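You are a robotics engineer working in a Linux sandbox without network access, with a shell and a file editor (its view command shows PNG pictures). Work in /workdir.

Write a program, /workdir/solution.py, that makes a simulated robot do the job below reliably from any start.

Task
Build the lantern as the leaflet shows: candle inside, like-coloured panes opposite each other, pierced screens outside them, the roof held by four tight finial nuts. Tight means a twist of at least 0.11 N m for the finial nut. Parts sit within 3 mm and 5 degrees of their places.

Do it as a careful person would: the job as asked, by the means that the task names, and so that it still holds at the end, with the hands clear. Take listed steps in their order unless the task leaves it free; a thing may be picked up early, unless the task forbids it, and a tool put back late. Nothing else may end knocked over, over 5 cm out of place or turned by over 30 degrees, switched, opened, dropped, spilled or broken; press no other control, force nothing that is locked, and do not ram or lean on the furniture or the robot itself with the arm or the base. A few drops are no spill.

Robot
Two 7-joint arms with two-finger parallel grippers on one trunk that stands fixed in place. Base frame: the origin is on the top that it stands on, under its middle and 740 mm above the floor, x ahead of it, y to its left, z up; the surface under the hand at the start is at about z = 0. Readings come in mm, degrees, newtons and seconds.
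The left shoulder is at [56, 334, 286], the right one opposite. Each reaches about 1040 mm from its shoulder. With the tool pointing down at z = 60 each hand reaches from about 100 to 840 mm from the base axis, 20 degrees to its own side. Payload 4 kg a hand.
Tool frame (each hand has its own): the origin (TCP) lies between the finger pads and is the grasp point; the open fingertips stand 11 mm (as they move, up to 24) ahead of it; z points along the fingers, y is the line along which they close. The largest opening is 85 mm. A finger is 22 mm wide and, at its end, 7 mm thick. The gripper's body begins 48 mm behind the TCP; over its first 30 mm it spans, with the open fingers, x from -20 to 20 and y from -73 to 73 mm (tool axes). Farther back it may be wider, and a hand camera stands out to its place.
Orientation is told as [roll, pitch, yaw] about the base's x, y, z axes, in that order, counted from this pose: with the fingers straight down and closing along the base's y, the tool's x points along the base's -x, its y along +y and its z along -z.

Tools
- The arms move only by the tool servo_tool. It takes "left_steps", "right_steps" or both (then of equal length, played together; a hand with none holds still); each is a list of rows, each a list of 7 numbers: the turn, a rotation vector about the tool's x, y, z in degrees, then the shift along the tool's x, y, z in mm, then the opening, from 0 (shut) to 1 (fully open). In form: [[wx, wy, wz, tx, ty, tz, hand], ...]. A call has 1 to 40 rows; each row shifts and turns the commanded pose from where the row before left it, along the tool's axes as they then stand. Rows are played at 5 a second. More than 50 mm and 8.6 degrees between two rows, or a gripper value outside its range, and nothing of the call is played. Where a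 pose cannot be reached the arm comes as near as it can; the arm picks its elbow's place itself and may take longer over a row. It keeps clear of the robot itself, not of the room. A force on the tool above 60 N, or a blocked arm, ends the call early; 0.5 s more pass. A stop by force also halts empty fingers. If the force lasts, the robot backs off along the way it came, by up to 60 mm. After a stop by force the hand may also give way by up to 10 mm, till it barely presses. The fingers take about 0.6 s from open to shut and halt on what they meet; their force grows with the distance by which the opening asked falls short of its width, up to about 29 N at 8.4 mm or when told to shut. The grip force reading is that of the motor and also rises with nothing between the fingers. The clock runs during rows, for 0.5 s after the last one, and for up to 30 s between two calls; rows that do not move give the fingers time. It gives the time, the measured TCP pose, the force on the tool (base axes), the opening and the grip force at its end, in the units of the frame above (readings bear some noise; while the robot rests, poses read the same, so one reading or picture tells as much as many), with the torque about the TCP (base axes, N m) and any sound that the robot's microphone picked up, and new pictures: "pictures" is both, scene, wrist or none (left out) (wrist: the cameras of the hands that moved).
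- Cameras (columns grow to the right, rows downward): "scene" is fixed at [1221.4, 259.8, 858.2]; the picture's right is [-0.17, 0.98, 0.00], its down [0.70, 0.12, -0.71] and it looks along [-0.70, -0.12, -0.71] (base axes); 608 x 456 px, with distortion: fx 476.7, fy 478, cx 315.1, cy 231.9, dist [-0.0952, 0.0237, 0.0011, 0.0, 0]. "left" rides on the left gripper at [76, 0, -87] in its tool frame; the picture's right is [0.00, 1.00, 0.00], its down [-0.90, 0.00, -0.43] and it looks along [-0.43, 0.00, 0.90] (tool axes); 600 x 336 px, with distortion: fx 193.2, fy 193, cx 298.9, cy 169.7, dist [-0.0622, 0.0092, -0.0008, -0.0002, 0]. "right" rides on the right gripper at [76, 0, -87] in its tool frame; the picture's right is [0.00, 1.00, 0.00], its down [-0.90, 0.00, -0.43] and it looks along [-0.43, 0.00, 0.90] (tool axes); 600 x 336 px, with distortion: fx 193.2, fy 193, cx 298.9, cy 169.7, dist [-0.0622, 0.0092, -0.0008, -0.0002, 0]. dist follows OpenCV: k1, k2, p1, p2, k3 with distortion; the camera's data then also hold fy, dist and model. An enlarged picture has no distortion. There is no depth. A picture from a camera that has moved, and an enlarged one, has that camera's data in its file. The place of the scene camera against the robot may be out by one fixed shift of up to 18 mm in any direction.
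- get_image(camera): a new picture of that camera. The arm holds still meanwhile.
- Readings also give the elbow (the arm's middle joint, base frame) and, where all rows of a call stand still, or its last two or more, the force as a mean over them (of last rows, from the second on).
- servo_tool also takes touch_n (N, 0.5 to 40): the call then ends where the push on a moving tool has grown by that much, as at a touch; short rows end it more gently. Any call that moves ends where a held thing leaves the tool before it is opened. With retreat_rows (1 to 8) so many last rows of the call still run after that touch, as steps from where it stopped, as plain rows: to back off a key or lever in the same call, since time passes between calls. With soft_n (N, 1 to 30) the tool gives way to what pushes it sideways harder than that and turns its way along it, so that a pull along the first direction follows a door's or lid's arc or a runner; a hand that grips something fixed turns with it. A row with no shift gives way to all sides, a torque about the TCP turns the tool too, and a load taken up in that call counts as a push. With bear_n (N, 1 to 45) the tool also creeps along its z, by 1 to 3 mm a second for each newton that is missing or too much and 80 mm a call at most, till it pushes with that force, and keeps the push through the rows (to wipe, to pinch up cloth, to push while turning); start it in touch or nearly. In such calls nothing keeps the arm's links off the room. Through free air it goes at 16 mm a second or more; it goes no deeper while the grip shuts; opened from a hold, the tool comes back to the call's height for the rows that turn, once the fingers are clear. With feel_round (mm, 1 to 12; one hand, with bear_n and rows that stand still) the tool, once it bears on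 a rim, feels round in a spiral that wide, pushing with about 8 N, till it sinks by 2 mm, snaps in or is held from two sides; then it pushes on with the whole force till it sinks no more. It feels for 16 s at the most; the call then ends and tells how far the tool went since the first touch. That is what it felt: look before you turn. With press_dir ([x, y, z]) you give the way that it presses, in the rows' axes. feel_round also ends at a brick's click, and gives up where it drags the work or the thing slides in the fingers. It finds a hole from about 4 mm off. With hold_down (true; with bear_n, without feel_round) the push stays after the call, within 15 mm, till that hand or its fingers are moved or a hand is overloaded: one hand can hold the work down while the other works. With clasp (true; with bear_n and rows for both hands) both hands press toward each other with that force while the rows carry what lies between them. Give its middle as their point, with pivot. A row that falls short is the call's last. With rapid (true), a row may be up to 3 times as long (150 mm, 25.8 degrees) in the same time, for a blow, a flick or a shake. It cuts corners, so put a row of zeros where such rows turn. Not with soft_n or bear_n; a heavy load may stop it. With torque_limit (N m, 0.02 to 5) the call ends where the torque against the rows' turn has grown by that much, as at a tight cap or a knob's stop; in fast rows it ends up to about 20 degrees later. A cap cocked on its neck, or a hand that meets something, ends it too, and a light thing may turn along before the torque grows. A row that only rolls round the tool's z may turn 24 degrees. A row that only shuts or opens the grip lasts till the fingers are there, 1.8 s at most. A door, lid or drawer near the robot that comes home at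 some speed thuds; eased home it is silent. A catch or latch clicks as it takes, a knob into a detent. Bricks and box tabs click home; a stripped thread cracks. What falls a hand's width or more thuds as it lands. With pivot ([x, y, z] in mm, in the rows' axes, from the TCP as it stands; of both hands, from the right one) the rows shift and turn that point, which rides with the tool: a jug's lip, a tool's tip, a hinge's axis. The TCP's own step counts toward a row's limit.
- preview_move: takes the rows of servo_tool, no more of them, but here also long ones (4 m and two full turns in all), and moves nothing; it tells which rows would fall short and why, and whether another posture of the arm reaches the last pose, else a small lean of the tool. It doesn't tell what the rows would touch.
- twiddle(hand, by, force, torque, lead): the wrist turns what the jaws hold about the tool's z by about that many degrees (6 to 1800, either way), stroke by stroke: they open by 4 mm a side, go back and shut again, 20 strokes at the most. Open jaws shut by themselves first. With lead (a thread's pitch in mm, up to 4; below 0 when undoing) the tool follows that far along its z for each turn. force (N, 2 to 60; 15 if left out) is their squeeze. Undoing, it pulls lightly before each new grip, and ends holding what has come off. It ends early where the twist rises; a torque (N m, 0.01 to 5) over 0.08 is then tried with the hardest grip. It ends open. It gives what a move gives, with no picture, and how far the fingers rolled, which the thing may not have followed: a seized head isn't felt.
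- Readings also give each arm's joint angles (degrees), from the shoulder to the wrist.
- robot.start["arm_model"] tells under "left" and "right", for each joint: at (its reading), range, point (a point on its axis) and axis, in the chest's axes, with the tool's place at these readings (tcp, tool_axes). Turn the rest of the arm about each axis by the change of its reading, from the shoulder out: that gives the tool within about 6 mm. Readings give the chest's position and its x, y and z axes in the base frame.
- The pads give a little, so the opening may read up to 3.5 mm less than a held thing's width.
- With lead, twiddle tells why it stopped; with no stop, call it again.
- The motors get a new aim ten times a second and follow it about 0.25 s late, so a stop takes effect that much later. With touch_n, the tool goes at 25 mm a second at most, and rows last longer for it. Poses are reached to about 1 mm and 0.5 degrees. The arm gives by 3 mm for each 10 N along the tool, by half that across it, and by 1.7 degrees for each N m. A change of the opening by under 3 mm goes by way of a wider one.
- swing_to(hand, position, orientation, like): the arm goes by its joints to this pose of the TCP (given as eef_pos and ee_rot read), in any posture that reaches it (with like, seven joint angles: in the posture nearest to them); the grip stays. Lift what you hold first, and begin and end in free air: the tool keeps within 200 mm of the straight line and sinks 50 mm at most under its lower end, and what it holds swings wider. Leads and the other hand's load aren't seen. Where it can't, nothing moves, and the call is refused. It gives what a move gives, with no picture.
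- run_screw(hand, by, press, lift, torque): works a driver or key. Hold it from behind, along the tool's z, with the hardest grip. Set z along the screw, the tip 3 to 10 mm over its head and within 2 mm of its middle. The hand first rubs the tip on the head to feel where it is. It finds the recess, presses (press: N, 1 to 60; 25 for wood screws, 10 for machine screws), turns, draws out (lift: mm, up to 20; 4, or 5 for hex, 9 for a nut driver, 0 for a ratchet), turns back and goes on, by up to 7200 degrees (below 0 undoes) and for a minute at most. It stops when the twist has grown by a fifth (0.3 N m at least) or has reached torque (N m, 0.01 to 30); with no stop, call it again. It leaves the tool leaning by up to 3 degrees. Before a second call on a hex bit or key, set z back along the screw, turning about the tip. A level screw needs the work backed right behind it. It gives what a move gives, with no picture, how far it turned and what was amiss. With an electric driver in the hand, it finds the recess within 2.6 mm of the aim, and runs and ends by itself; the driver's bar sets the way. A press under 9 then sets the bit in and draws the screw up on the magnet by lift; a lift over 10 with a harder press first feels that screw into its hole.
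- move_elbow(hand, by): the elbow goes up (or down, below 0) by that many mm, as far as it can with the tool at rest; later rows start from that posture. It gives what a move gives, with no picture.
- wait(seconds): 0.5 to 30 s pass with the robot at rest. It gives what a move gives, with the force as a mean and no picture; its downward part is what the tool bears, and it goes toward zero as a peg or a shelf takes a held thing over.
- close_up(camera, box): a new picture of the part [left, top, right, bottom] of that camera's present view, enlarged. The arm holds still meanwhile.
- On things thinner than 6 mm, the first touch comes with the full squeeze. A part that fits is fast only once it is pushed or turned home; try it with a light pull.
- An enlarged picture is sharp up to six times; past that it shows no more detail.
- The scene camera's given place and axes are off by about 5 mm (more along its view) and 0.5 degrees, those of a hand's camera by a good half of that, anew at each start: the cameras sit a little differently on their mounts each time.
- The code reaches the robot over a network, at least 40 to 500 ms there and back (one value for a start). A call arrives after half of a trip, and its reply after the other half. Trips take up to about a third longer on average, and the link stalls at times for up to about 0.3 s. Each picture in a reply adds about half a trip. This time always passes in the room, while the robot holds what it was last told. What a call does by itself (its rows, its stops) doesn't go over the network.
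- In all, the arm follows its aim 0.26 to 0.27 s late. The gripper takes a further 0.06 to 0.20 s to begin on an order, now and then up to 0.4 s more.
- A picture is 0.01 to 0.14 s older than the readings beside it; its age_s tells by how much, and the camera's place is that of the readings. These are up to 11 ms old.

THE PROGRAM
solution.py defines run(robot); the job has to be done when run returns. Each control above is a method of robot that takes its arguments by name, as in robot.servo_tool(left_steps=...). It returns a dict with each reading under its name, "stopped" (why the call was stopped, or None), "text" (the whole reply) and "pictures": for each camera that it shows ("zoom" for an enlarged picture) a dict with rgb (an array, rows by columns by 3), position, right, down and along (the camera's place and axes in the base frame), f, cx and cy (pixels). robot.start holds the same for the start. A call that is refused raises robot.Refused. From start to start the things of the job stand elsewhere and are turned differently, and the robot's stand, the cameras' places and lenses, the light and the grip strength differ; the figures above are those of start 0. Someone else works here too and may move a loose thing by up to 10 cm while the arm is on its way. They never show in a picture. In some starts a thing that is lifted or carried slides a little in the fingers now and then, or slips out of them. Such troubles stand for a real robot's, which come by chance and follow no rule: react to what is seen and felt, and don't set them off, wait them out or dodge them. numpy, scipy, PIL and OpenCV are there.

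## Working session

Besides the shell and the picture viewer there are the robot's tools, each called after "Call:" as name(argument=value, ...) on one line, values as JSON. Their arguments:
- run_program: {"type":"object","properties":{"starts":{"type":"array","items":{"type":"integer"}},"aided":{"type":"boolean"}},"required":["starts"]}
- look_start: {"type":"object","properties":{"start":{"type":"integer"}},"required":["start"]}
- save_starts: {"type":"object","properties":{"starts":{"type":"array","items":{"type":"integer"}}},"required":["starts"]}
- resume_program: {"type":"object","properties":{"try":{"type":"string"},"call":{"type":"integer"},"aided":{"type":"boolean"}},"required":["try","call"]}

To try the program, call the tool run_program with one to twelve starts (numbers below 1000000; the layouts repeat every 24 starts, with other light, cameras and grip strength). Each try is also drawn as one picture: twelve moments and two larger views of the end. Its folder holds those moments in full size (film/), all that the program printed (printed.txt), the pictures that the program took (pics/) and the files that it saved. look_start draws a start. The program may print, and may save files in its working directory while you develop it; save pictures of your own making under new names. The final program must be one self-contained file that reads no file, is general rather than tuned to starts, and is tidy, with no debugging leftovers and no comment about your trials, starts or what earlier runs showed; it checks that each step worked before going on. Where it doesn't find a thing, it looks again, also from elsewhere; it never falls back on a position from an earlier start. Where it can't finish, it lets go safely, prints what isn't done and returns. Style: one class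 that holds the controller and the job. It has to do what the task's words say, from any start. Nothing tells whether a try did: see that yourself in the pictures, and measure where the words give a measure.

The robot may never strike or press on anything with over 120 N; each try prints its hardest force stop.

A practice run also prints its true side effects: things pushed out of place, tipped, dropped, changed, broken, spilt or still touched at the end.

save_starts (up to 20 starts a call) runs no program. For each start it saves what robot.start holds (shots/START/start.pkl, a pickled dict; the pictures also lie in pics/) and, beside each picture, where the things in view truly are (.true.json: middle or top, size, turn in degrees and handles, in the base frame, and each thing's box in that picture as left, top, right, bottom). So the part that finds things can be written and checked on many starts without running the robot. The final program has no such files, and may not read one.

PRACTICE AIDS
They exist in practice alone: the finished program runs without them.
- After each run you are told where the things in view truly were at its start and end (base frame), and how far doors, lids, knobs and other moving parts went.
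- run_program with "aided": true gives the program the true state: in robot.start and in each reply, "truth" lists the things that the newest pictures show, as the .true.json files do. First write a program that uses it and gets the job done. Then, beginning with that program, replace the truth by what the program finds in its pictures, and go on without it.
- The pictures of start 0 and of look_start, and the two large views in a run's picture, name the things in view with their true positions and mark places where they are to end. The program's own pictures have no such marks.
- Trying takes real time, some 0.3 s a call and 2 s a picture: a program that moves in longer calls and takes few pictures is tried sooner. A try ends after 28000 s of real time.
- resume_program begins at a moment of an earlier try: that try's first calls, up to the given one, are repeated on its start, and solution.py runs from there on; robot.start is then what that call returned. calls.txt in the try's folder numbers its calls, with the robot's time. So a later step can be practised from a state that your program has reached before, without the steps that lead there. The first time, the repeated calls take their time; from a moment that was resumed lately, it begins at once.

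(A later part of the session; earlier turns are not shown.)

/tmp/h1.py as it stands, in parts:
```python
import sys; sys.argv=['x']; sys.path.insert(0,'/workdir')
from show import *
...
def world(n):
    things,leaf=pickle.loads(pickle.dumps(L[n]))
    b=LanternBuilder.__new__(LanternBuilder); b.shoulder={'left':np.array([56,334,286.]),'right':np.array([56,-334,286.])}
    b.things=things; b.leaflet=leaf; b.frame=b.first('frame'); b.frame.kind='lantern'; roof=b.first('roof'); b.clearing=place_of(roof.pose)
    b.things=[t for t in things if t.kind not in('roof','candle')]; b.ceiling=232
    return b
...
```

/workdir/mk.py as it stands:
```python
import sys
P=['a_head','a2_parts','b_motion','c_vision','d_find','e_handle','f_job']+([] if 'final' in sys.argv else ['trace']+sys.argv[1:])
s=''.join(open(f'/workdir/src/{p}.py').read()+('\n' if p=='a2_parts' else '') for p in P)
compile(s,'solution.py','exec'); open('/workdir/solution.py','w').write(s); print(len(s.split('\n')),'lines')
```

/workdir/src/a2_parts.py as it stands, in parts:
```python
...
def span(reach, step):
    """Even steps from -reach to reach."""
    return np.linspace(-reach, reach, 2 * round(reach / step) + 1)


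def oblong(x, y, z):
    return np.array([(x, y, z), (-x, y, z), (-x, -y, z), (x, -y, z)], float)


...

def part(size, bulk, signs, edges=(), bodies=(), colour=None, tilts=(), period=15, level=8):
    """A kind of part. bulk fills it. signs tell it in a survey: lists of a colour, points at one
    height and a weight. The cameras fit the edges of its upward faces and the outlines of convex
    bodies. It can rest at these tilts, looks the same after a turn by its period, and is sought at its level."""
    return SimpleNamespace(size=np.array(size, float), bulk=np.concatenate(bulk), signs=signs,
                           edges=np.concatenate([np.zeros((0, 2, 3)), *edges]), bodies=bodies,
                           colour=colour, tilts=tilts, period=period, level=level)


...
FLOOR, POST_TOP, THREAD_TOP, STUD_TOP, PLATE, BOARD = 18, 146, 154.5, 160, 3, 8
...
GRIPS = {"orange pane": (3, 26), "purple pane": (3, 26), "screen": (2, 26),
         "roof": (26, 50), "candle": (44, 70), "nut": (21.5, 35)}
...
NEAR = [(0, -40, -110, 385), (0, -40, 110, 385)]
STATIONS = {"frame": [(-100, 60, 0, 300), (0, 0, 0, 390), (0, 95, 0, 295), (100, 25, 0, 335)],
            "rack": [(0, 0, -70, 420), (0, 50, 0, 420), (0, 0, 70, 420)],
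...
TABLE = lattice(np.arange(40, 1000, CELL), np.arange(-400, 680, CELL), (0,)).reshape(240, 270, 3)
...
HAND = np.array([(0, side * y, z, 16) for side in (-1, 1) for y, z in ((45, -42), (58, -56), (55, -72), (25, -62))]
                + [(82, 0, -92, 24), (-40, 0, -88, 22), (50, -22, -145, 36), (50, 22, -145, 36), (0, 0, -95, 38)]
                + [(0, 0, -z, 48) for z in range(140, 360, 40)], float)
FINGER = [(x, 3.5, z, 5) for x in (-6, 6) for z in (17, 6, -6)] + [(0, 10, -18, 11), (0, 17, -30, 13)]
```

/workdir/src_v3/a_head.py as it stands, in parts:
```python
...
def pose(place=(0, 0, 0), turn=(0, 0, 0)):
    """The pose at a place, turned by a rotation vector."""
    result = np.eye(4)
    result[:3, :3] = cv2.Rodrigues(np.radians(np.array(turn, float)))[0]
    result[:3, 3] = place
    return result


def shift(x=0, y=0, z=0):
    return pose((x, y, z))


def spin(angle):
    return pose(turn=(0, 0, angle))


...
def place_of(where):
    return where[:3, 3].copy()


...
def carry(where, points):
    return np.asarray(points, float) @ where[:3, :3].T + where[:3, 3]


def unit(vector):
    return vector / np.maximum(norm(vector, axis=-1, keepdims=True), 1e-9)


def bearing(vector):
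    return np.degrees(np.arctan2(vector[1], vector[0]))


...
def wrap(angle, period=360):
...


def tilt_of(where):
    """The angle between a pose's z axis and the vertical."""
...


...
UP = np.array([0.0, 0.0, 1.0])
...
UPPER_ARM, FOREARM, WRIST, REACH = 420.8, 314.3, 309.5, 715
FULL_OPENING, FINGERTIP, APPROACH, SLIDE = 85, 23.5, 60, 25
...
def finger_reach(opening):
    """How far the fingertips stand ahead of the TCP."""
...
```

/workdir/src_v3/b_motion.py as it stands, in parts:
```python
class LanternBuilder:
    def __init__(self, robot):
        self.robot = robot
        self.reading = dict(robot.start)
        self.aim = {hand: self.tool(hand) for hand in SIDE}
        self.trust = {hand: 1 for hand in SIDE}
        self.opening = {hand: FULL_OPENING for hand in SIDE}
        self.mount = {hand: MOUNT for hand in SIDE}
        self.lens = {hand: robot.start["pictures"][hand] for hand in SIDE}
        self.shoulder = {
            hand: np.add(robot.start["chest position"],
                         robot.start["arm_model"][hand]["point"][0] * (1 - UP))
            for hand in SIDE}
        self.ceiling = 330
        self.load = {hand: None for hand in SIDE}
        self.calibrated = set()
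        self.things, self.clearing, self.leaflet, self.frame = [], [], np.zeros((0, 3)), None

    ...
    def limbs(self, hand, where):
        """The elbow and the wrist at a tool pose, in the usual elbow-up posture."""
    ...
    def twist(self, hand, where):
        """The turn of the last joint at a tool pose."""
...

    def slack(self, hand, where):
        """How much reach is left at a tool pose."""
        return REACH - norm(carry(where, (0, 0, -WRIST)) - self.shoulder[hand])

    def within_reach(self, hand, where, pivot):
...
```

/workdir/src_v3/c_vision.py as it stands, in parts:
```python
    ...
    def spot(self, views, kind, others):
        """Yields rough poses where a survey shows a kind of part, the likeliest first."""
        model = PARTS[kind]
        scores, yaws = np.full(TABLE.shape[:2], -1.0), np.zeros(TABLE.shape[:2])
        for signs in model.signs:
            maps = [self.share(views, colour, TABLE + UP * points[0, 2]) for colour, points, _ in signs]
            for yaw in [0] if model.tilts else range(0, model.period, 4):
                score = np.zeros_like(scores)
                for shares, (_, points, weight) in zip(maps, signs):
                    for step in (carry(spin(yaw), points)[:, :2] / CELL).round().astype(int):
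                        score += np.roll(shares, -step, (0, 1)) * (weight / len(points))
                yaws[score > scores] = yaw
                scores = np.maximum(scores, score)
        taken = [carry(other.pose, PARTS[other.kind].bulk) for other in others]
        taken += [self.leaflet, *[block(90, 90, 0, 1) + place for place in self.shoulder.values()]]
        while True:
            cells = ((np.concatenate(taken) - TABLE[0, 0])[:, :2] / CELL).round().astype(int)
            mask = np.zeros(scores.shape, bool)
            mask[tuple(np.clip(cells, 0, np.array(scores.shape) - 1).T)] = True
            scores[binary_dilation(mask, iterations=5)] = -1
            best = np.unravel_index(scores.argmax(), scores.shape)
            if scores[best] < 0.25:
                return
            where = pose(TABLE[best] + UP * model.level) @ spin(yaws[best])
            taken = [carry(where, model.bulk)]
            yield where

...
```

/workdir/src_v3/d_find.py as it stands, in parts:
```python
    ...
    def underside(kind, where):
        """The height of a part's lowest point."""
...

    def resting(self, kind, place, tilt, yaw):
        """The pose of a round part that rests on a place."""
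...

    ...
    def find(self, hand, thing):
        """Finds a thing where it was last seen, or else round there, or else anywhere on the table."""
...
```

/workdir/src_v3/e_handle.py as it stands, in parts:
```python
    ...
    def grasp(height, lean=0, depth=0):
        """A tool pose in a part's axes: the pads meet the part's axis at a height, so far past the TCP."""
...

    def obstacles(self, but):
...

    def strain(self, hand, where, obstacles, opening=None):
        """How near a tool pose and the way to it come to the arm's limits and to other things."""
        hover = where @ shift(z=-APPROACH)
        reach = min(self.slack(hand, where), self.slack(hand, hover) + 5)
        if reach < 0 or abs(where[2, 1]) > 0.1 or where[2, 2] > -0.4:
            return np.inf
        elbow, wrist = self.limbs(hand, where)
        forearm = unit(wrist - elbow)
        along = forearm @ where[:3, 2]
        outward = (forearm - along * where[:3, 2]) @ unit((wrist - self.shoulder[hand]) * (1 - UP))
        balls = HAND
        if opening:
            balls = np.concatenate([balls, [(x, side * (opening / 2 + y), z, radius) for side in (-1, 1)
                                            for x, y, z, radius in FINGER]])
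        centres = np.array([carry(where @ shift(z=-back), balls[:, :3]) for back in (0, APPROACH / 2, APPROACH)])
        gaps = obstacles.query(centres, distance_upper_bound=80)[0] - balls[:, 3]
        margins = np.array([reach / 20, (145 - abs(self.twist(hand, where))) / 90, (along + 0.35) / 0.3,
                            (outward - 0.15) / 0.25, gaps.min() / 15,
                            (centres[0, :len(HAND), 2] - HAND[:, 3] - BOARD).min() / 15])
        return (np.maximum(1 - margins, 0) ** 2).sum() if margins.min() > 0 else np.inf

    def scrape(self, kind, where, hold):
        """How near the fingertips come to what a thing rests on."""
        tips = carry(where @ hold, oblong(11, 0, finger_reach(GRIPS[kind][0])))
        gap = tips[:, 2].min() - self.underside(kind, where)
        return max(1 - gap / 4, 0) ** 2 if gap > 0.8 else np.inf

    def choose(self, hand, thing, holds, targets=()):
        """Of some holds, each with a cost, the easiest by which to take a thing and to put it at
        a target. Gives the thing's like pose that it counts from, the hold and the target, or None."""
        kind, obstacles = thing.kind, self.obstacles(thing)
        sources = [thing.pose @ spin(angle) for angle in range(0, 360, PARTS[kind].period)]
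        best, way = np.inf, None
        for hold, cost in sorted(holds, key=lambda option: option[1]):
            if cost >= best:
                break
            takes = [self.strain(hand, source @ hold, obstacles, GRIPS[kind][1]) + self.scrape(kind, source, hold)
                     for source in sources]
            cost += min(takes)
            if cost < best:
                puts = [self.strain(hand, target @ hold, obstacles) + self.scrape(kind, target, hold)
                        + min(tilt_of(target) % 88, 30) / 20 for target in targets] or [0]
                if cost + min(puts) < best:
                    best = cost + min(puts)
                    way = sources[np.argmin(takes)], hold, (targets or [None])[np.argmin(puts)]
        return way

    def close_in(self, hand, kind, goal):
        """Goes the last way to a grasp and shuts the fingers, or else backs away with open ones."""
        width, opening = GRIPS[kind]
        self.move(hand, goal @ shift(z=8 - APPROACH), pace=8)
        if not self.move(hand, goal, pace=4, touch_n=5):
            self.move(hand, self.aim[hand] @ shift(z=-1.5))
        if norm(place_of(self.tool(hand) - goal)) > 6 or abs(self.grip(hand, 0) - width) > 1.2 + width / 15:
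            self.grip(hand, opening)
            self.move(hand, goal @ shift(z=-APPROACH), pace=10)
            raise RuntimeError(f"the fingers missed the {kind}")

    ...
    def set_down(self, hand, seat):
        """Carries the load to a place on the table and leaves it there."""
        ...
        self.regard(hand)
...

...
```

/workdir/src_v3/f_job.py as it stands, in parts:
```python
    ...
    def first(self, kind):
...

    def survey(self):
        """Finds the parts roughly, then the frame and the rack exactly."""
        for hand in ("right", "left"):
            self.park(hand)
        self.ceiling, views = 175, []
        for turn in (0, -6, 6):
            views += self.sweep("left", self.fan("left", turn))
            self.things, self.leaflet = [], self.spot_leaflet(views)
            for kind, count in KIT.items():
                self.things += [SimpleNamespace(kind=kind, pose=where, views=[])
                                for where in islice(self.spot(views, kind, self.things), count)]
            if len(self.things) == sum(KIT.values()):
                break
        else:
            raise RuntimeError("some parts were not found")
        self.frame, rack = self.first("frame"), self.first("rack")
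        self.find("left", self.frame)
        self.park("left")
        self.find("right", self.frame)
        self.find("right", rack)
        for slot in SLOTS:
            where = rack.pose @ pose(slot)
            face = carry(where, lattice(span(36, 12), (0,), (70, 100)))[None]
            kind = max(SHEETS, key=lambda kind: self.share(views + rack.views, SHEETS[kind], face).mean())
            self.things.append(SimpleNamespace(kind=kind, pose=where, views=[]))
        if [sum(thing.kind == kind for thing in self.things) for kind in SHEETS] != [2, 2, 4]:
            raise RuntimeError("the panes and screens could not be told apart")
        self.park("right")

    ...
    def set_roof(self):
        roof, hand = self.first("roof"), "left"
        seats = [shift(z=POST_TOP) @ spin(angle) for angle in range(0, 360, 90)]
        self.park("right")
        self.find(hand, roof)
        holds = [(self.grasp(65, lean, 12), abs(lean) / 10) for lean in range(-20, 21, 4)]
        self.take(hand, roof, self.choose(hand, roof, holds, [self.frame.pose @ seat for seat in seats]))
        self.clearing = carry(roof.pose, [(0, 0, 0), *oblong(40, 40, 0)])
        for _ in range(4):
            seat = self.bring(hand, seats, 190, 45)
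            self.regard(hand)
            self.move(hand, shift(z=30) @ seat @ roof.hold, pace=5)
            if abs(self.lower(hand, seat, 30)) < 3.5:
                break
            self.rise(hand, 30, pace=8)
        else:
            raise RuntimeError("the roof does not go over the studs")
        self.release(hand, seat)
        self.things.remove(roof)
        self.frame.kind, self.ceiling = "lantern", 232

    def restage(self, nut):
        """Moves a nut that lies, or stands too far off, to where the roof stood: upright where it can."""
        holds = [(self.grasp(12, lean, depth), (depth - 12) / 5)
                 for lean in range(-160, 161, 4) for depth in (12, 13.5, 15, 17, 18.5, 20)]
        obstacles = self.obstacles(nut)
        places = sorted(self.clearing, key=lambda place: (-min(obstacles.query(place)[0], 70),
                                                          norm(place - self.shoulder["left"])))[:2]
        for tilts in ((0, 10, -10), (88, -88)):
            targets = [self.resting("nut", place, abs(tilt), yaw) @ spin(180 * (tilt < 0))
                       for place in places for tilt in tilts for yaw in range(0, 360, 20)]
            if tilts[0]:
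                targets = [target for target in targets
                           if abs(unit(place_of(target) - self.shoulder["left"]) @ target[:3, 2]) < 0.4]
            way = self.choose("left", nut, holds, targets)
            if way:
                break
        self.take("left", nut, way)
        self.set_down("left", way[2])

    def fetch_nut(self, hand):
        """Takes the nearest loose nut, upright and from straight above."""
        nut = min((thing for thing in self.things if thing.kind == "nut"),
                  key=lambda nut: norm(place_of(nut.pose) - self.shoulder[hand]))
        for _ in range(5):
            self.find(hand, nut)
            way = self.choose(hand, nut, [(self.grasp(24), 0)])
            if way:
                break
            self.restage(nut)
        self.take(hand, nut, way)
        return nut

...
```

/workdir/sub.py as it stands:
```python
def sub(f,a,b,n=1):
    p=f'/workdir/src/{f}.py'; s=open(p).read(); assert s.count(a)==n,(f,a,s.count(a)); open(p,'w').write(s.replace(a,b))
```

```bash
cd /workdir && cat > /tmp/p2.py <<'EOF'
import sys; sys.path.insert(0,'/workdir')
from sub import sub
sub('b_motion','''        """How much reach is left at a tool pose."""
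        return REACH - norm(carry(where, (0, 0, -WRIST)) - self.shoulder[hand])
''','''        """How much reach is left at a tool pose, in the arm's length and in the wrist's bend."""
        elbow, wrist = self.limbs(hand, where)
        return min(REACH - norm(wrist - self.shoulder[hand]), 25 + 70 * unit(wrist - elbow) @ where[:3, 2])
''')
sub('b_motion','self.things, self.clearing, self.leaflet, self.frame = [], [], np.zeros((0, 3)), None','self.things, self.leaflet, self.clearing, self.frame = [], np.zeros((0, 3)), None, None')
sub('e_handle','abs(where[2, 1]) > 0.1 or','abs(where[2, 1]) > 0.36 or')
sub('e_handle','''        along = forearm @ where[:3, 2]
        outward = (forearm - along * where[:3, 2]) @ unit((wrist - self.shoulder[hand]) * (1 - UP))
''','''        outward = (forearm - forearm @ where[:3, 2] * where[:3, 2]) @ unit((wrist - self.shoulder[hand]) * (1 - UP))
''')
sub('e_handle','''(145 - abs(self.twist(hand, where))) / 90, (along + 0.35) / 0.3,
                            (outward - 0.15) / 0.25, gaps.min() / 15,
''','''(145 - abs(self.twist(hand, where))) / 90, 1 - 2.5 * abs(where[2, 1]),
                            (outward - 0.15) / 0.25, gaps.min() / 15,
''')
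sub('e_handle','''        tips = carry(where @ hold, oblong(11, 0, finger_reach(GRIPS[kind][0])))
        gap = tips[:, 2].min() - self.underside(kind, where)
''','''        tips = [oblong(11, opening / 2 + 7, finger_reach(opening)) for opening in GRIPS[kind]]
        gap = carry(where @ hold, tips)[..., 2].min() - self.underside(kind, where)
''')
sub('e_handle','goal)) > 6 or','goal)) > 10 or')
sub('a2_parts','period=15','period=10')
sub('a2_parts','''"frame": [(-100, 60, 0, 300), (0, 0, 0, 390), (0, 95, 0, 295), (100, 25, 0, 335)],''','''"frame": [(-100, 60, 0, 300), *NEAR, (0, 95, 0, 295), (100, 25, 0, 335)],''')
sub('c_vision','''        taken = [carry(other.pose''','''        scores[norm(TABLE - self.shoulder["left"] * (1 - UP), axis=-1) > 880] = -1
        taken = [carry(other.pose''')
sub('f_job','''        self.frame, rack = self.first("frame"), self.first("rack")
''','''        self.frame, rack, self.clearing = self.first("frame"), self.first("rack"), place_of(self.first("roof").pose)
''')
sub('f_job','''        self.clearing = carry(roof.pose, [(0, 0, 0), *oblong(40, 40, 0)])
''','')
s=open('/workdir/src/f_job.py').read()
a=s.index('    def restage'); b=s.index('    def fetch_nut')
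s=s[:a]+'''    def restage(self, nut):
        """Moves a nut that lies, or stands too far off, to where the roof stood. If one move can't
        stand it up, it is laid with its tip away from the arm, from where the next one can."""
        holds = [(self.grasp(12, lean, depth), (depth - 12) / 5)
                 for lean in range(-160, 161, 4) for depth in (12, 13.5, 15, 17, 18.5, 20)]
        away = bearing(self.clearing - self.shoulder["left"]) + span(30, 15)
        for tilts, yaws in (((0, 10, 20), range(0, 360, 15)), ((88,), away), ((126,), away)):
            targets = [self.resting("nut", self.clearing, tilt, yaw) @ spin(angle)
                       for tilt, yaw, angle in product(tilts, yaws, (0, 180))]
            way = self.choose("left", nut, holds, targets)
            if way:
                break
        self.take("left", nut, way)
        self.set_down("left", way[2])

'''+s[b:]
open('/workdir/src/f_job.py','w').write(s)
EOF
python3 /tmp/p2.py && python3 mk.py && cat src/x_nut.py && cat > /tmp/h2.py <<'EOF'
import sys; sys.path.insert(0,'/tmp')
from h1 import *
import time
rng=np.random.default_rng(int(__import__('os').environ.get('S',0)))
for n in sorted(L):
    b=world(n); nuts=[t for t in b.things if t.kind=='nut']; nut=nuts[rng.integers(4)]
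    nut.pose=b.resting('nut',place_of(nut.pose),rng.choice([88,126]),rng.uniform(0,360))
    s=f'{n} r{norm((place_of(nut.pose)-(56,334,0))[:2]):.0f} t{tilt_of(nut.pose):.0f} y{wrap(bearing(nut.pose[:,2])-bearing(place_of(nut.pose)-(56,334,0))):.0f}:'
    log=[]
    def take(h,t,way):
        if way is None: raise RuntimeError
        log.append(f' [take lean{180-tilt_of(way[0]@way[1]):.0f} roll{np.degrees(np.arcsin((way[0]@way[1])[2,1])):.0f} tw{b.twist(h,way[0]@way[1]):.0f} put t{tilt_of(way[2]):.0f} lean{180-tilt_of(way[2]@way[1]):.0f} tw{b.twist(h,way[2]@way[1]):.0f}]')
    def down(h,seat): nut.pose=seat
    b.take=take; b.set_down=down; t=time.time()
    try:
        for k in range(4):
            b.restage(nut)
            if tilt_of(nut.pose)<30: break
        else: log.append(' LOOP')
    except RuntimeError: log.append(' FAIL')
    print(s,''.join(log),f'{time.time()-t:.0f}s',flush=True)
EOF
(S=0 python3 /tmp/h2.py > /tmp/h2a.txt & S=1 python3 /tmp/h2.py > /tmp/h2b.txt; wait); cat /tmp/h2a.txt /tmp/h2b.txt
```

```text
1214 lines
class _Exp(_Dev):
    def steps(s):
        S = list(super().steps())
        return [S[0], *S[10:]]
Still running in the background as job /tmp/bash_jobs.1000/28a9d9efb9ac (pid 5945).
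```

```bash
cat /tmp/h2a.txt /tmp/h2b.txt
```

```text
0 r765 t126 y116:  [take lean58 roll0 tw-109 put t20 lean48 tw45] 15s
1 r650 t88 y13:  [take lean0 roll0 tw23 put t88 lean0 tw-9] [take lean28 roll0 tw-12 put t20 lean40 tw-130] 37s
2 r633 t126 y-23:  [take lean16 roll-8 tw-12 put t88 lean24 tw116] [take lean28 roll0 tw30 put t10 lean50 tw-134] 48s
3 r448 t126 y-76:  [take lean20 roll-8 tw-17 put t88 lean20 tw97] [take lean24 roll0 tw31 put t20 lean44 tw-131] 48s
4 r554 t126 y15:  [take lean22 roll0 tw20 put t88 lean16 tw-3] [take lean32 roll0 tw-8 put t0 lean56 tw-139] 46s
5 r635 t126 y17:  [take lean2 roll0 tw26 put t126 lean2 tw-1] [take lean42 roll0 tw-6 put t20 lean64 tw-143] 58s
6 r634 t126 y44:  [take lean20 roll8 tw42 put t88 lean20 tw90] [take lean20 roll0 tw32 put t20 lean48 tw-126] 48s
7 r715 t126 y65:  [take lean10 roll0 tw78 put t126 lean10 tw-6] [take lean26 roll0 tw-8 put t88 lean12 tw-6] [take lean28 roll0 tw-8 put t10 lean50 tw-137] 75s
8 r637 t126 y-158:  [take lean22 roll0 tw76 put t88 lean16 tw-84] [take lean32 roll0 tw29 put t10 lean46 tw-137] 51s
9 r712 t88 y167:  [take lean24 roll0 tw2 put t20 lean44 tw48] 14s
10 r731 t88 y56:  [take lean12 roll0 tw70 put t88 lean12 tw-9] [take lean28 roll0 tw-11 put t10 lean50 tw-134] 44s
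11 r707 t126 y-121:  [take lean46 roll0 tw-57 put t20 lean60 tw-134] 21s
12 r681 t126 y159:  [take lean22 roll0 tw-12 put t88 lean16 tw-84] [take lean36 roll0 tw28 put t10 lean42 tw-134] 54s
13 r587 t126 y28:  [take lean24 roll8 tw27 put t88 lean16 tw86] [take lean24 roll0 tw32 put t10 lean54 tw-132] 59s
14 r681 t126 y-106:  [take lean22 roll0 tw-74 put t88 lean16 tw-11] [take lean24 roll0 tw-11 put t10 lean54 tw-133] 56s
17 r728 t126 y162:  [take lean30 roll0 tw-9 put t88 lean8 tw-113] [take lean28 roll0 tw30 put t10 lean50 tw-134] 47s
18 r623 t88 y-67:  FAIL 36s
20 r801 t126 y118:  [take lean24 roll-8 tw-66 put t88 lean16 tw-87] [take lean28 roll0 tw31 put t20 lean40 tw-132] 46s
21 r722 t88 y-22:  [take lean8 roll0 tw-17 put t88 lean8 tw-10] [take lean24 roll0 tw-11 put t10 lean54 tw-134] 40s
23 r583 t126 y149:  [take lean22 roll0 tw-26 put t88 lean16 tw-87] [take lean28 roll0 tw31 put t10 lean50 tw-135] 48s
0 r703 t126 y-4:  [take lean6 roll0 tw4 put t126 lean6 tw-8] [take lean26 roll0 tw-10 put t88 lean12 tw61] [take lean28 roll0 tw20 put t10 lean50 tw-135] 78s
1 r579 t88 y-0:  [take lean0 roll0 tw16 put t88 lean0 tw-9] [take lean28 roll0 tw-12 put t20 lean40 tw-130] 35s
2 r658 t88 y162:  [take lean24 roll0 tw-1 put t20 lean44 tw-30] 13s
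3 r678 t126 y153:  [take lean22 roll0 tw-23 put t88 lean16 tw-96] [take lean24 roll0 tw31 put t20 lean44 tw-131] 35s
4 r557 t126 y49:  [take lean26 roll0 tw44 put t88 lean12 tw-4] [take lean32 roll0 tw-8 put t0 lean56 tw-139] 49s
5 r550 t126 y-144:  [take lean13 roll8 tw32 put t126 lean10 tw-95] [take lean42 roll0 tw27 put t20 lean64 tw-143] 63s
6 r799 t88 y-65:  [take lean22 roll-10 tw-72 put t88 lean20 tw90] [take lean20 roll0 tw32 put t20 lean48 tw-126] 38s
7 r628 t88 y-179:  [take lean20 roll0 tw41 put t20 lean48 tw44] 17s
8 r616 t88 y-178:  [take lean0 roll0 tw17 put t88 lean0 tw-125] [take lean32 roll0 tw29 put t10 lean46 tw-137] 43s
9 r748 t88 y104:  [take lean26 roll-10 tw-93 put t20 lean44 tw48] 11s
10 r712 t126 y117:  [take lean46 roll0 tw74 put t20 lean60 tw-135] 21s
11 r650 t88 y25:  [take lean13 roll10 tw23 put t20 lean60 tw-134] 11s
12 r696 t126 y-86:  [take lean28 roll-8 tw-56 put t88 lean12 tw-6] [take lean24 roll0 tw-7 put t20 lean44 tw-135] 53s
13 r606 t126 y134:  [take lean22 roll0 tw-55 put t88 lean16 tw-94] [take lean24 roll0 tw32 put t10 lean54 tw-132] 54s
14 r715 t88 y5:  [take lean8 roll0 tw14 put t88 lean8 tw-10] [take lean24 roll0 tw-11 put t10 lean54 tw-133] 46s
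17 r691 t126 y52:  [take lean22 roll16 tw50 put t88 lean24 tw115] [take lean28 roll0 tw30 put t10 lean50 tw-134] 56s
18 r640 t126 y-76:  [take lean22 roll0 tw-52 put t88 lean16 tw88] [take lean28 roll0 tw30 put t10 lean50 tw-133] 58s
20 r650 t126 y-6:  [take lean2 roll0 tw4 put t126 lean2 tw-7] [take lean26 roll0 tw-8 put t88 lean12 tw-7] [take lean28 roll0 tw-9 put t20 lean40 tw-132] 90s
21 r749 t88 y-152:  [take lean24 roll0 tw64 put t20 lean44 tw49] 19s
23 r744 t88 y30:  [take lean12 roll0 tw42 put t88 lean12 tw-7] [take lean28 roll0 tw-9 put t10 lean50 tw-135] 40s
```

```bash
cd /workdir && cat > /tmp/p3.py <<'EOF'
import sys; sys.path.insert(0,'/workdir')
from sub import sub
s=open('/workdir/src/e_handle.py').read()
a=s.index('    def strain'); b=s.index('    def scrape')
s=s[:a]+'''    def strain(self, hand, where, obstacles, opening=None):
        """How near a tool pose and the way to it come to the arm's limits and to other things."""
        if abs(where[2, 1]) > 0.36 or where[2, 2] > -0.4:
            return np.inf
        elbow, wrist = self.limbs(hand, where)
        forearm, outward = unit(wrist - elbow), unit((wrist - self.shoulder[hand]) * (1 - UP))
        margins = [1 - 2.5 * abs(where[2, 1]), (145 - abs(self.twist(hand, where))) / 90,
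                   ((forearm - forearm @ where[:3, 2] * where[:3, 2]) @ outward - 0.15) / 0.25,
                   ((carry(where, HAND[:, :3])[:, 2] - HAND[:, 3]).min() - BOARD) / 15]
        if min(margins) > 0:
            margins.append(min(self.slack(hand, where), self.slack(hand, where @ shift(z=-APPROACH)) + 5) / 20)
        if min(margins) > 0:
            fingers = [(x, side * (opening / 2 + y), z, radius)
                       for side in (-1, 1) for x, y, z, radius in FINGER if opening]
            balls = np.array([*HAND, *fingers])
            centres = carry(where, balls[:, :3] - UP * np.array([0, 0.5, 1])[:, None, None] * APPROACH)
            margins.append((obstacles.query(centres, distance_upper_bound=65)[0] - balls[:, 3]).min() / 15)
        return sum(max(1 - margin, 0) ** 2 for margin in margins) if min(margins) > 0 else np.inf

'''+s[b:]
open('/workdir/src/e_handle.py','w').write(s)
sub('e_handle','''            takes = [self.strain(hand, source @ hold, obstacles, GRIPS[kind][1]) + self.scrape(kind, source, hold)
                     for source in sources]
''','''            takes = [self.effort(hand, kind, source, hold, obstacles, GRIPS[kind][1]) for source in sources]
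''')
sub('e_handle','''                puts = [self.strain(hand, target @ hold, obstacles) + self.scrape(kind, target, hold)
                        + min(tilt_of(target) % 88, 30) / 20 for target in targets] or [0]
''','''                puts = [self.effort(hand, kind, target, hold, obstacles) + min(tilt_of(target), 20) / 20
                        for target in targets] or [0]
''')
s=open('/workdir/src/e_handle.py').read()
a=s.index('    def scrape'); b=s.index('    def choose')
s=s[:a]+'''    def effort(self, hand, kind, where, hold, obstacles, opening=None):
        """The strain of holding a resting thing, and how near the fingertips come to what it rests on."""
        strain = self.strain(hand, where @ hold, obstacles, opening)
        if strain == np.inf:
            return strain
        tips = [oblong(11, width / 2 + 7, finger_reach(width)) for width in GRIPS[kind]]
        gap = carry(where @ hold, tips)[..., 2].min() - self.underside(kind, where)
        return strain + max(1 - gap / 4, 0) ** 2 if gap > 0.8 else np.inf

'''+s[b:]
open('/workdir/src/e_handle.py','w').write(s)
EOF
python3 /tmp/p3.py && cat > src/x_stand.py <<'EOF'
class _Exp(_Dev):
    def steps(s):
        S = list(super().steps())
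        return [S[0], S[1], S[10], *[(f'cycle {i}', partial(s.cycle, i)) for i in range(4)]]
    def cycle(s, i):
        if i == 0 and not hasattr(s, 'nuts'):
            s.nuts = [t for t in s.things if t.kind == 'nut']; s.rng = np.random.default_rng(int(abs(s.frame.pose[0, 3]) * 100))
            for t in s.nuts: s.find('left', t); t.home = place_of(t.pose) - UP * (t.pose[2, 3] - s.underside('nut', t.pose))
            s.nuts.sort(key=lambda t: -tilt_of(t.pose))
        nut = s.nuts[i]; print('STEP cycle', i)
        holds = [(s.grasp(12, lean, depth), (depth - 12) / 5) for lean in range(-160, 161, 8) for depth in (12, 15, 18.5)]
        def fetch():
            for _ in range(5):
                s.find('left', nut)
                way = s.choose('left', nut, [(s.grasp(24), 0)])
                if way: return True
                s.restage(nut)
            raise RuntimeError('loop')
        if tilt_of(nut.pose) < 45:
            s.find('left', nut)
            # lay it down in the clearing, then carry it home in a random direction
            way = s.choose('left', nut, holds, [s.resting('nut', s.clearing, 88, y) @ spin(a) for y in range(0, 360, 20) for a in (0, 180)])
            if not way:
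                fetch(); way = s.choose('left', nut, holds, [s.resting('nut', s.clearing, 88, y) @ spin(a) for y in range(0, 360, 20) for a in (0, 180)])
            if not way: print('SKIP'); return
            s.take('left', nut, way); s.set_down('left', way[2]); s.find('left', nut)
            for _ in range(6):
                y = s.rng.uniform(0, 360); t = s.rng.choice([88, 126])
                way = s.choose('left', nut, holds, [s.resting('nut', nut.home, t, y) @ spin(a) for a in (0, 180)])
                if way: s.take('left', nut, way); s.set_down('left', way[2]); break
        print('STEP fetch', i, '#', s.robot.n); fetch(); print('STOOD', i, '#', s.robot.n, file=_OUT)
        way = s.choose('left', nut, holds, [s.resting('nut', nut.home, 0, y) for y in range(0, 360, 20)])
        s.take('left', nut, way); s.set_down('left', way[2])
EOF
python3 mk.py x_stand && sed -i 's/for n in sorted(L):/for n in sorted(L)[:4]:/' /tmp/h2.py && python3 /tmp/h2.py
```

```text
1248 lines
0 r765 t126 y116:  [take lean58 roll0 tw-109 put t20 lean48 tw45] 2s
1 r650 t88 y13:  [take lean0 roll0 tw23 put t88 lean0 tw-9] [take lean28 roll0 tw-12 put t20 lean40 tw-130] 5s
2 r633 t126 y-23:  [take lean16 roll-8 tw-12 put t88 lean24 tw116] [take lean28 roll0 tw30 put t10 lean50 tw-134] 6s
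3 r448 t126 y-76:  [take lean20 roll-8 tw-17 put t88 lean20 tw97] [take lean24 roll0 tw31 put t20 lean44 tw-131] 6s
```

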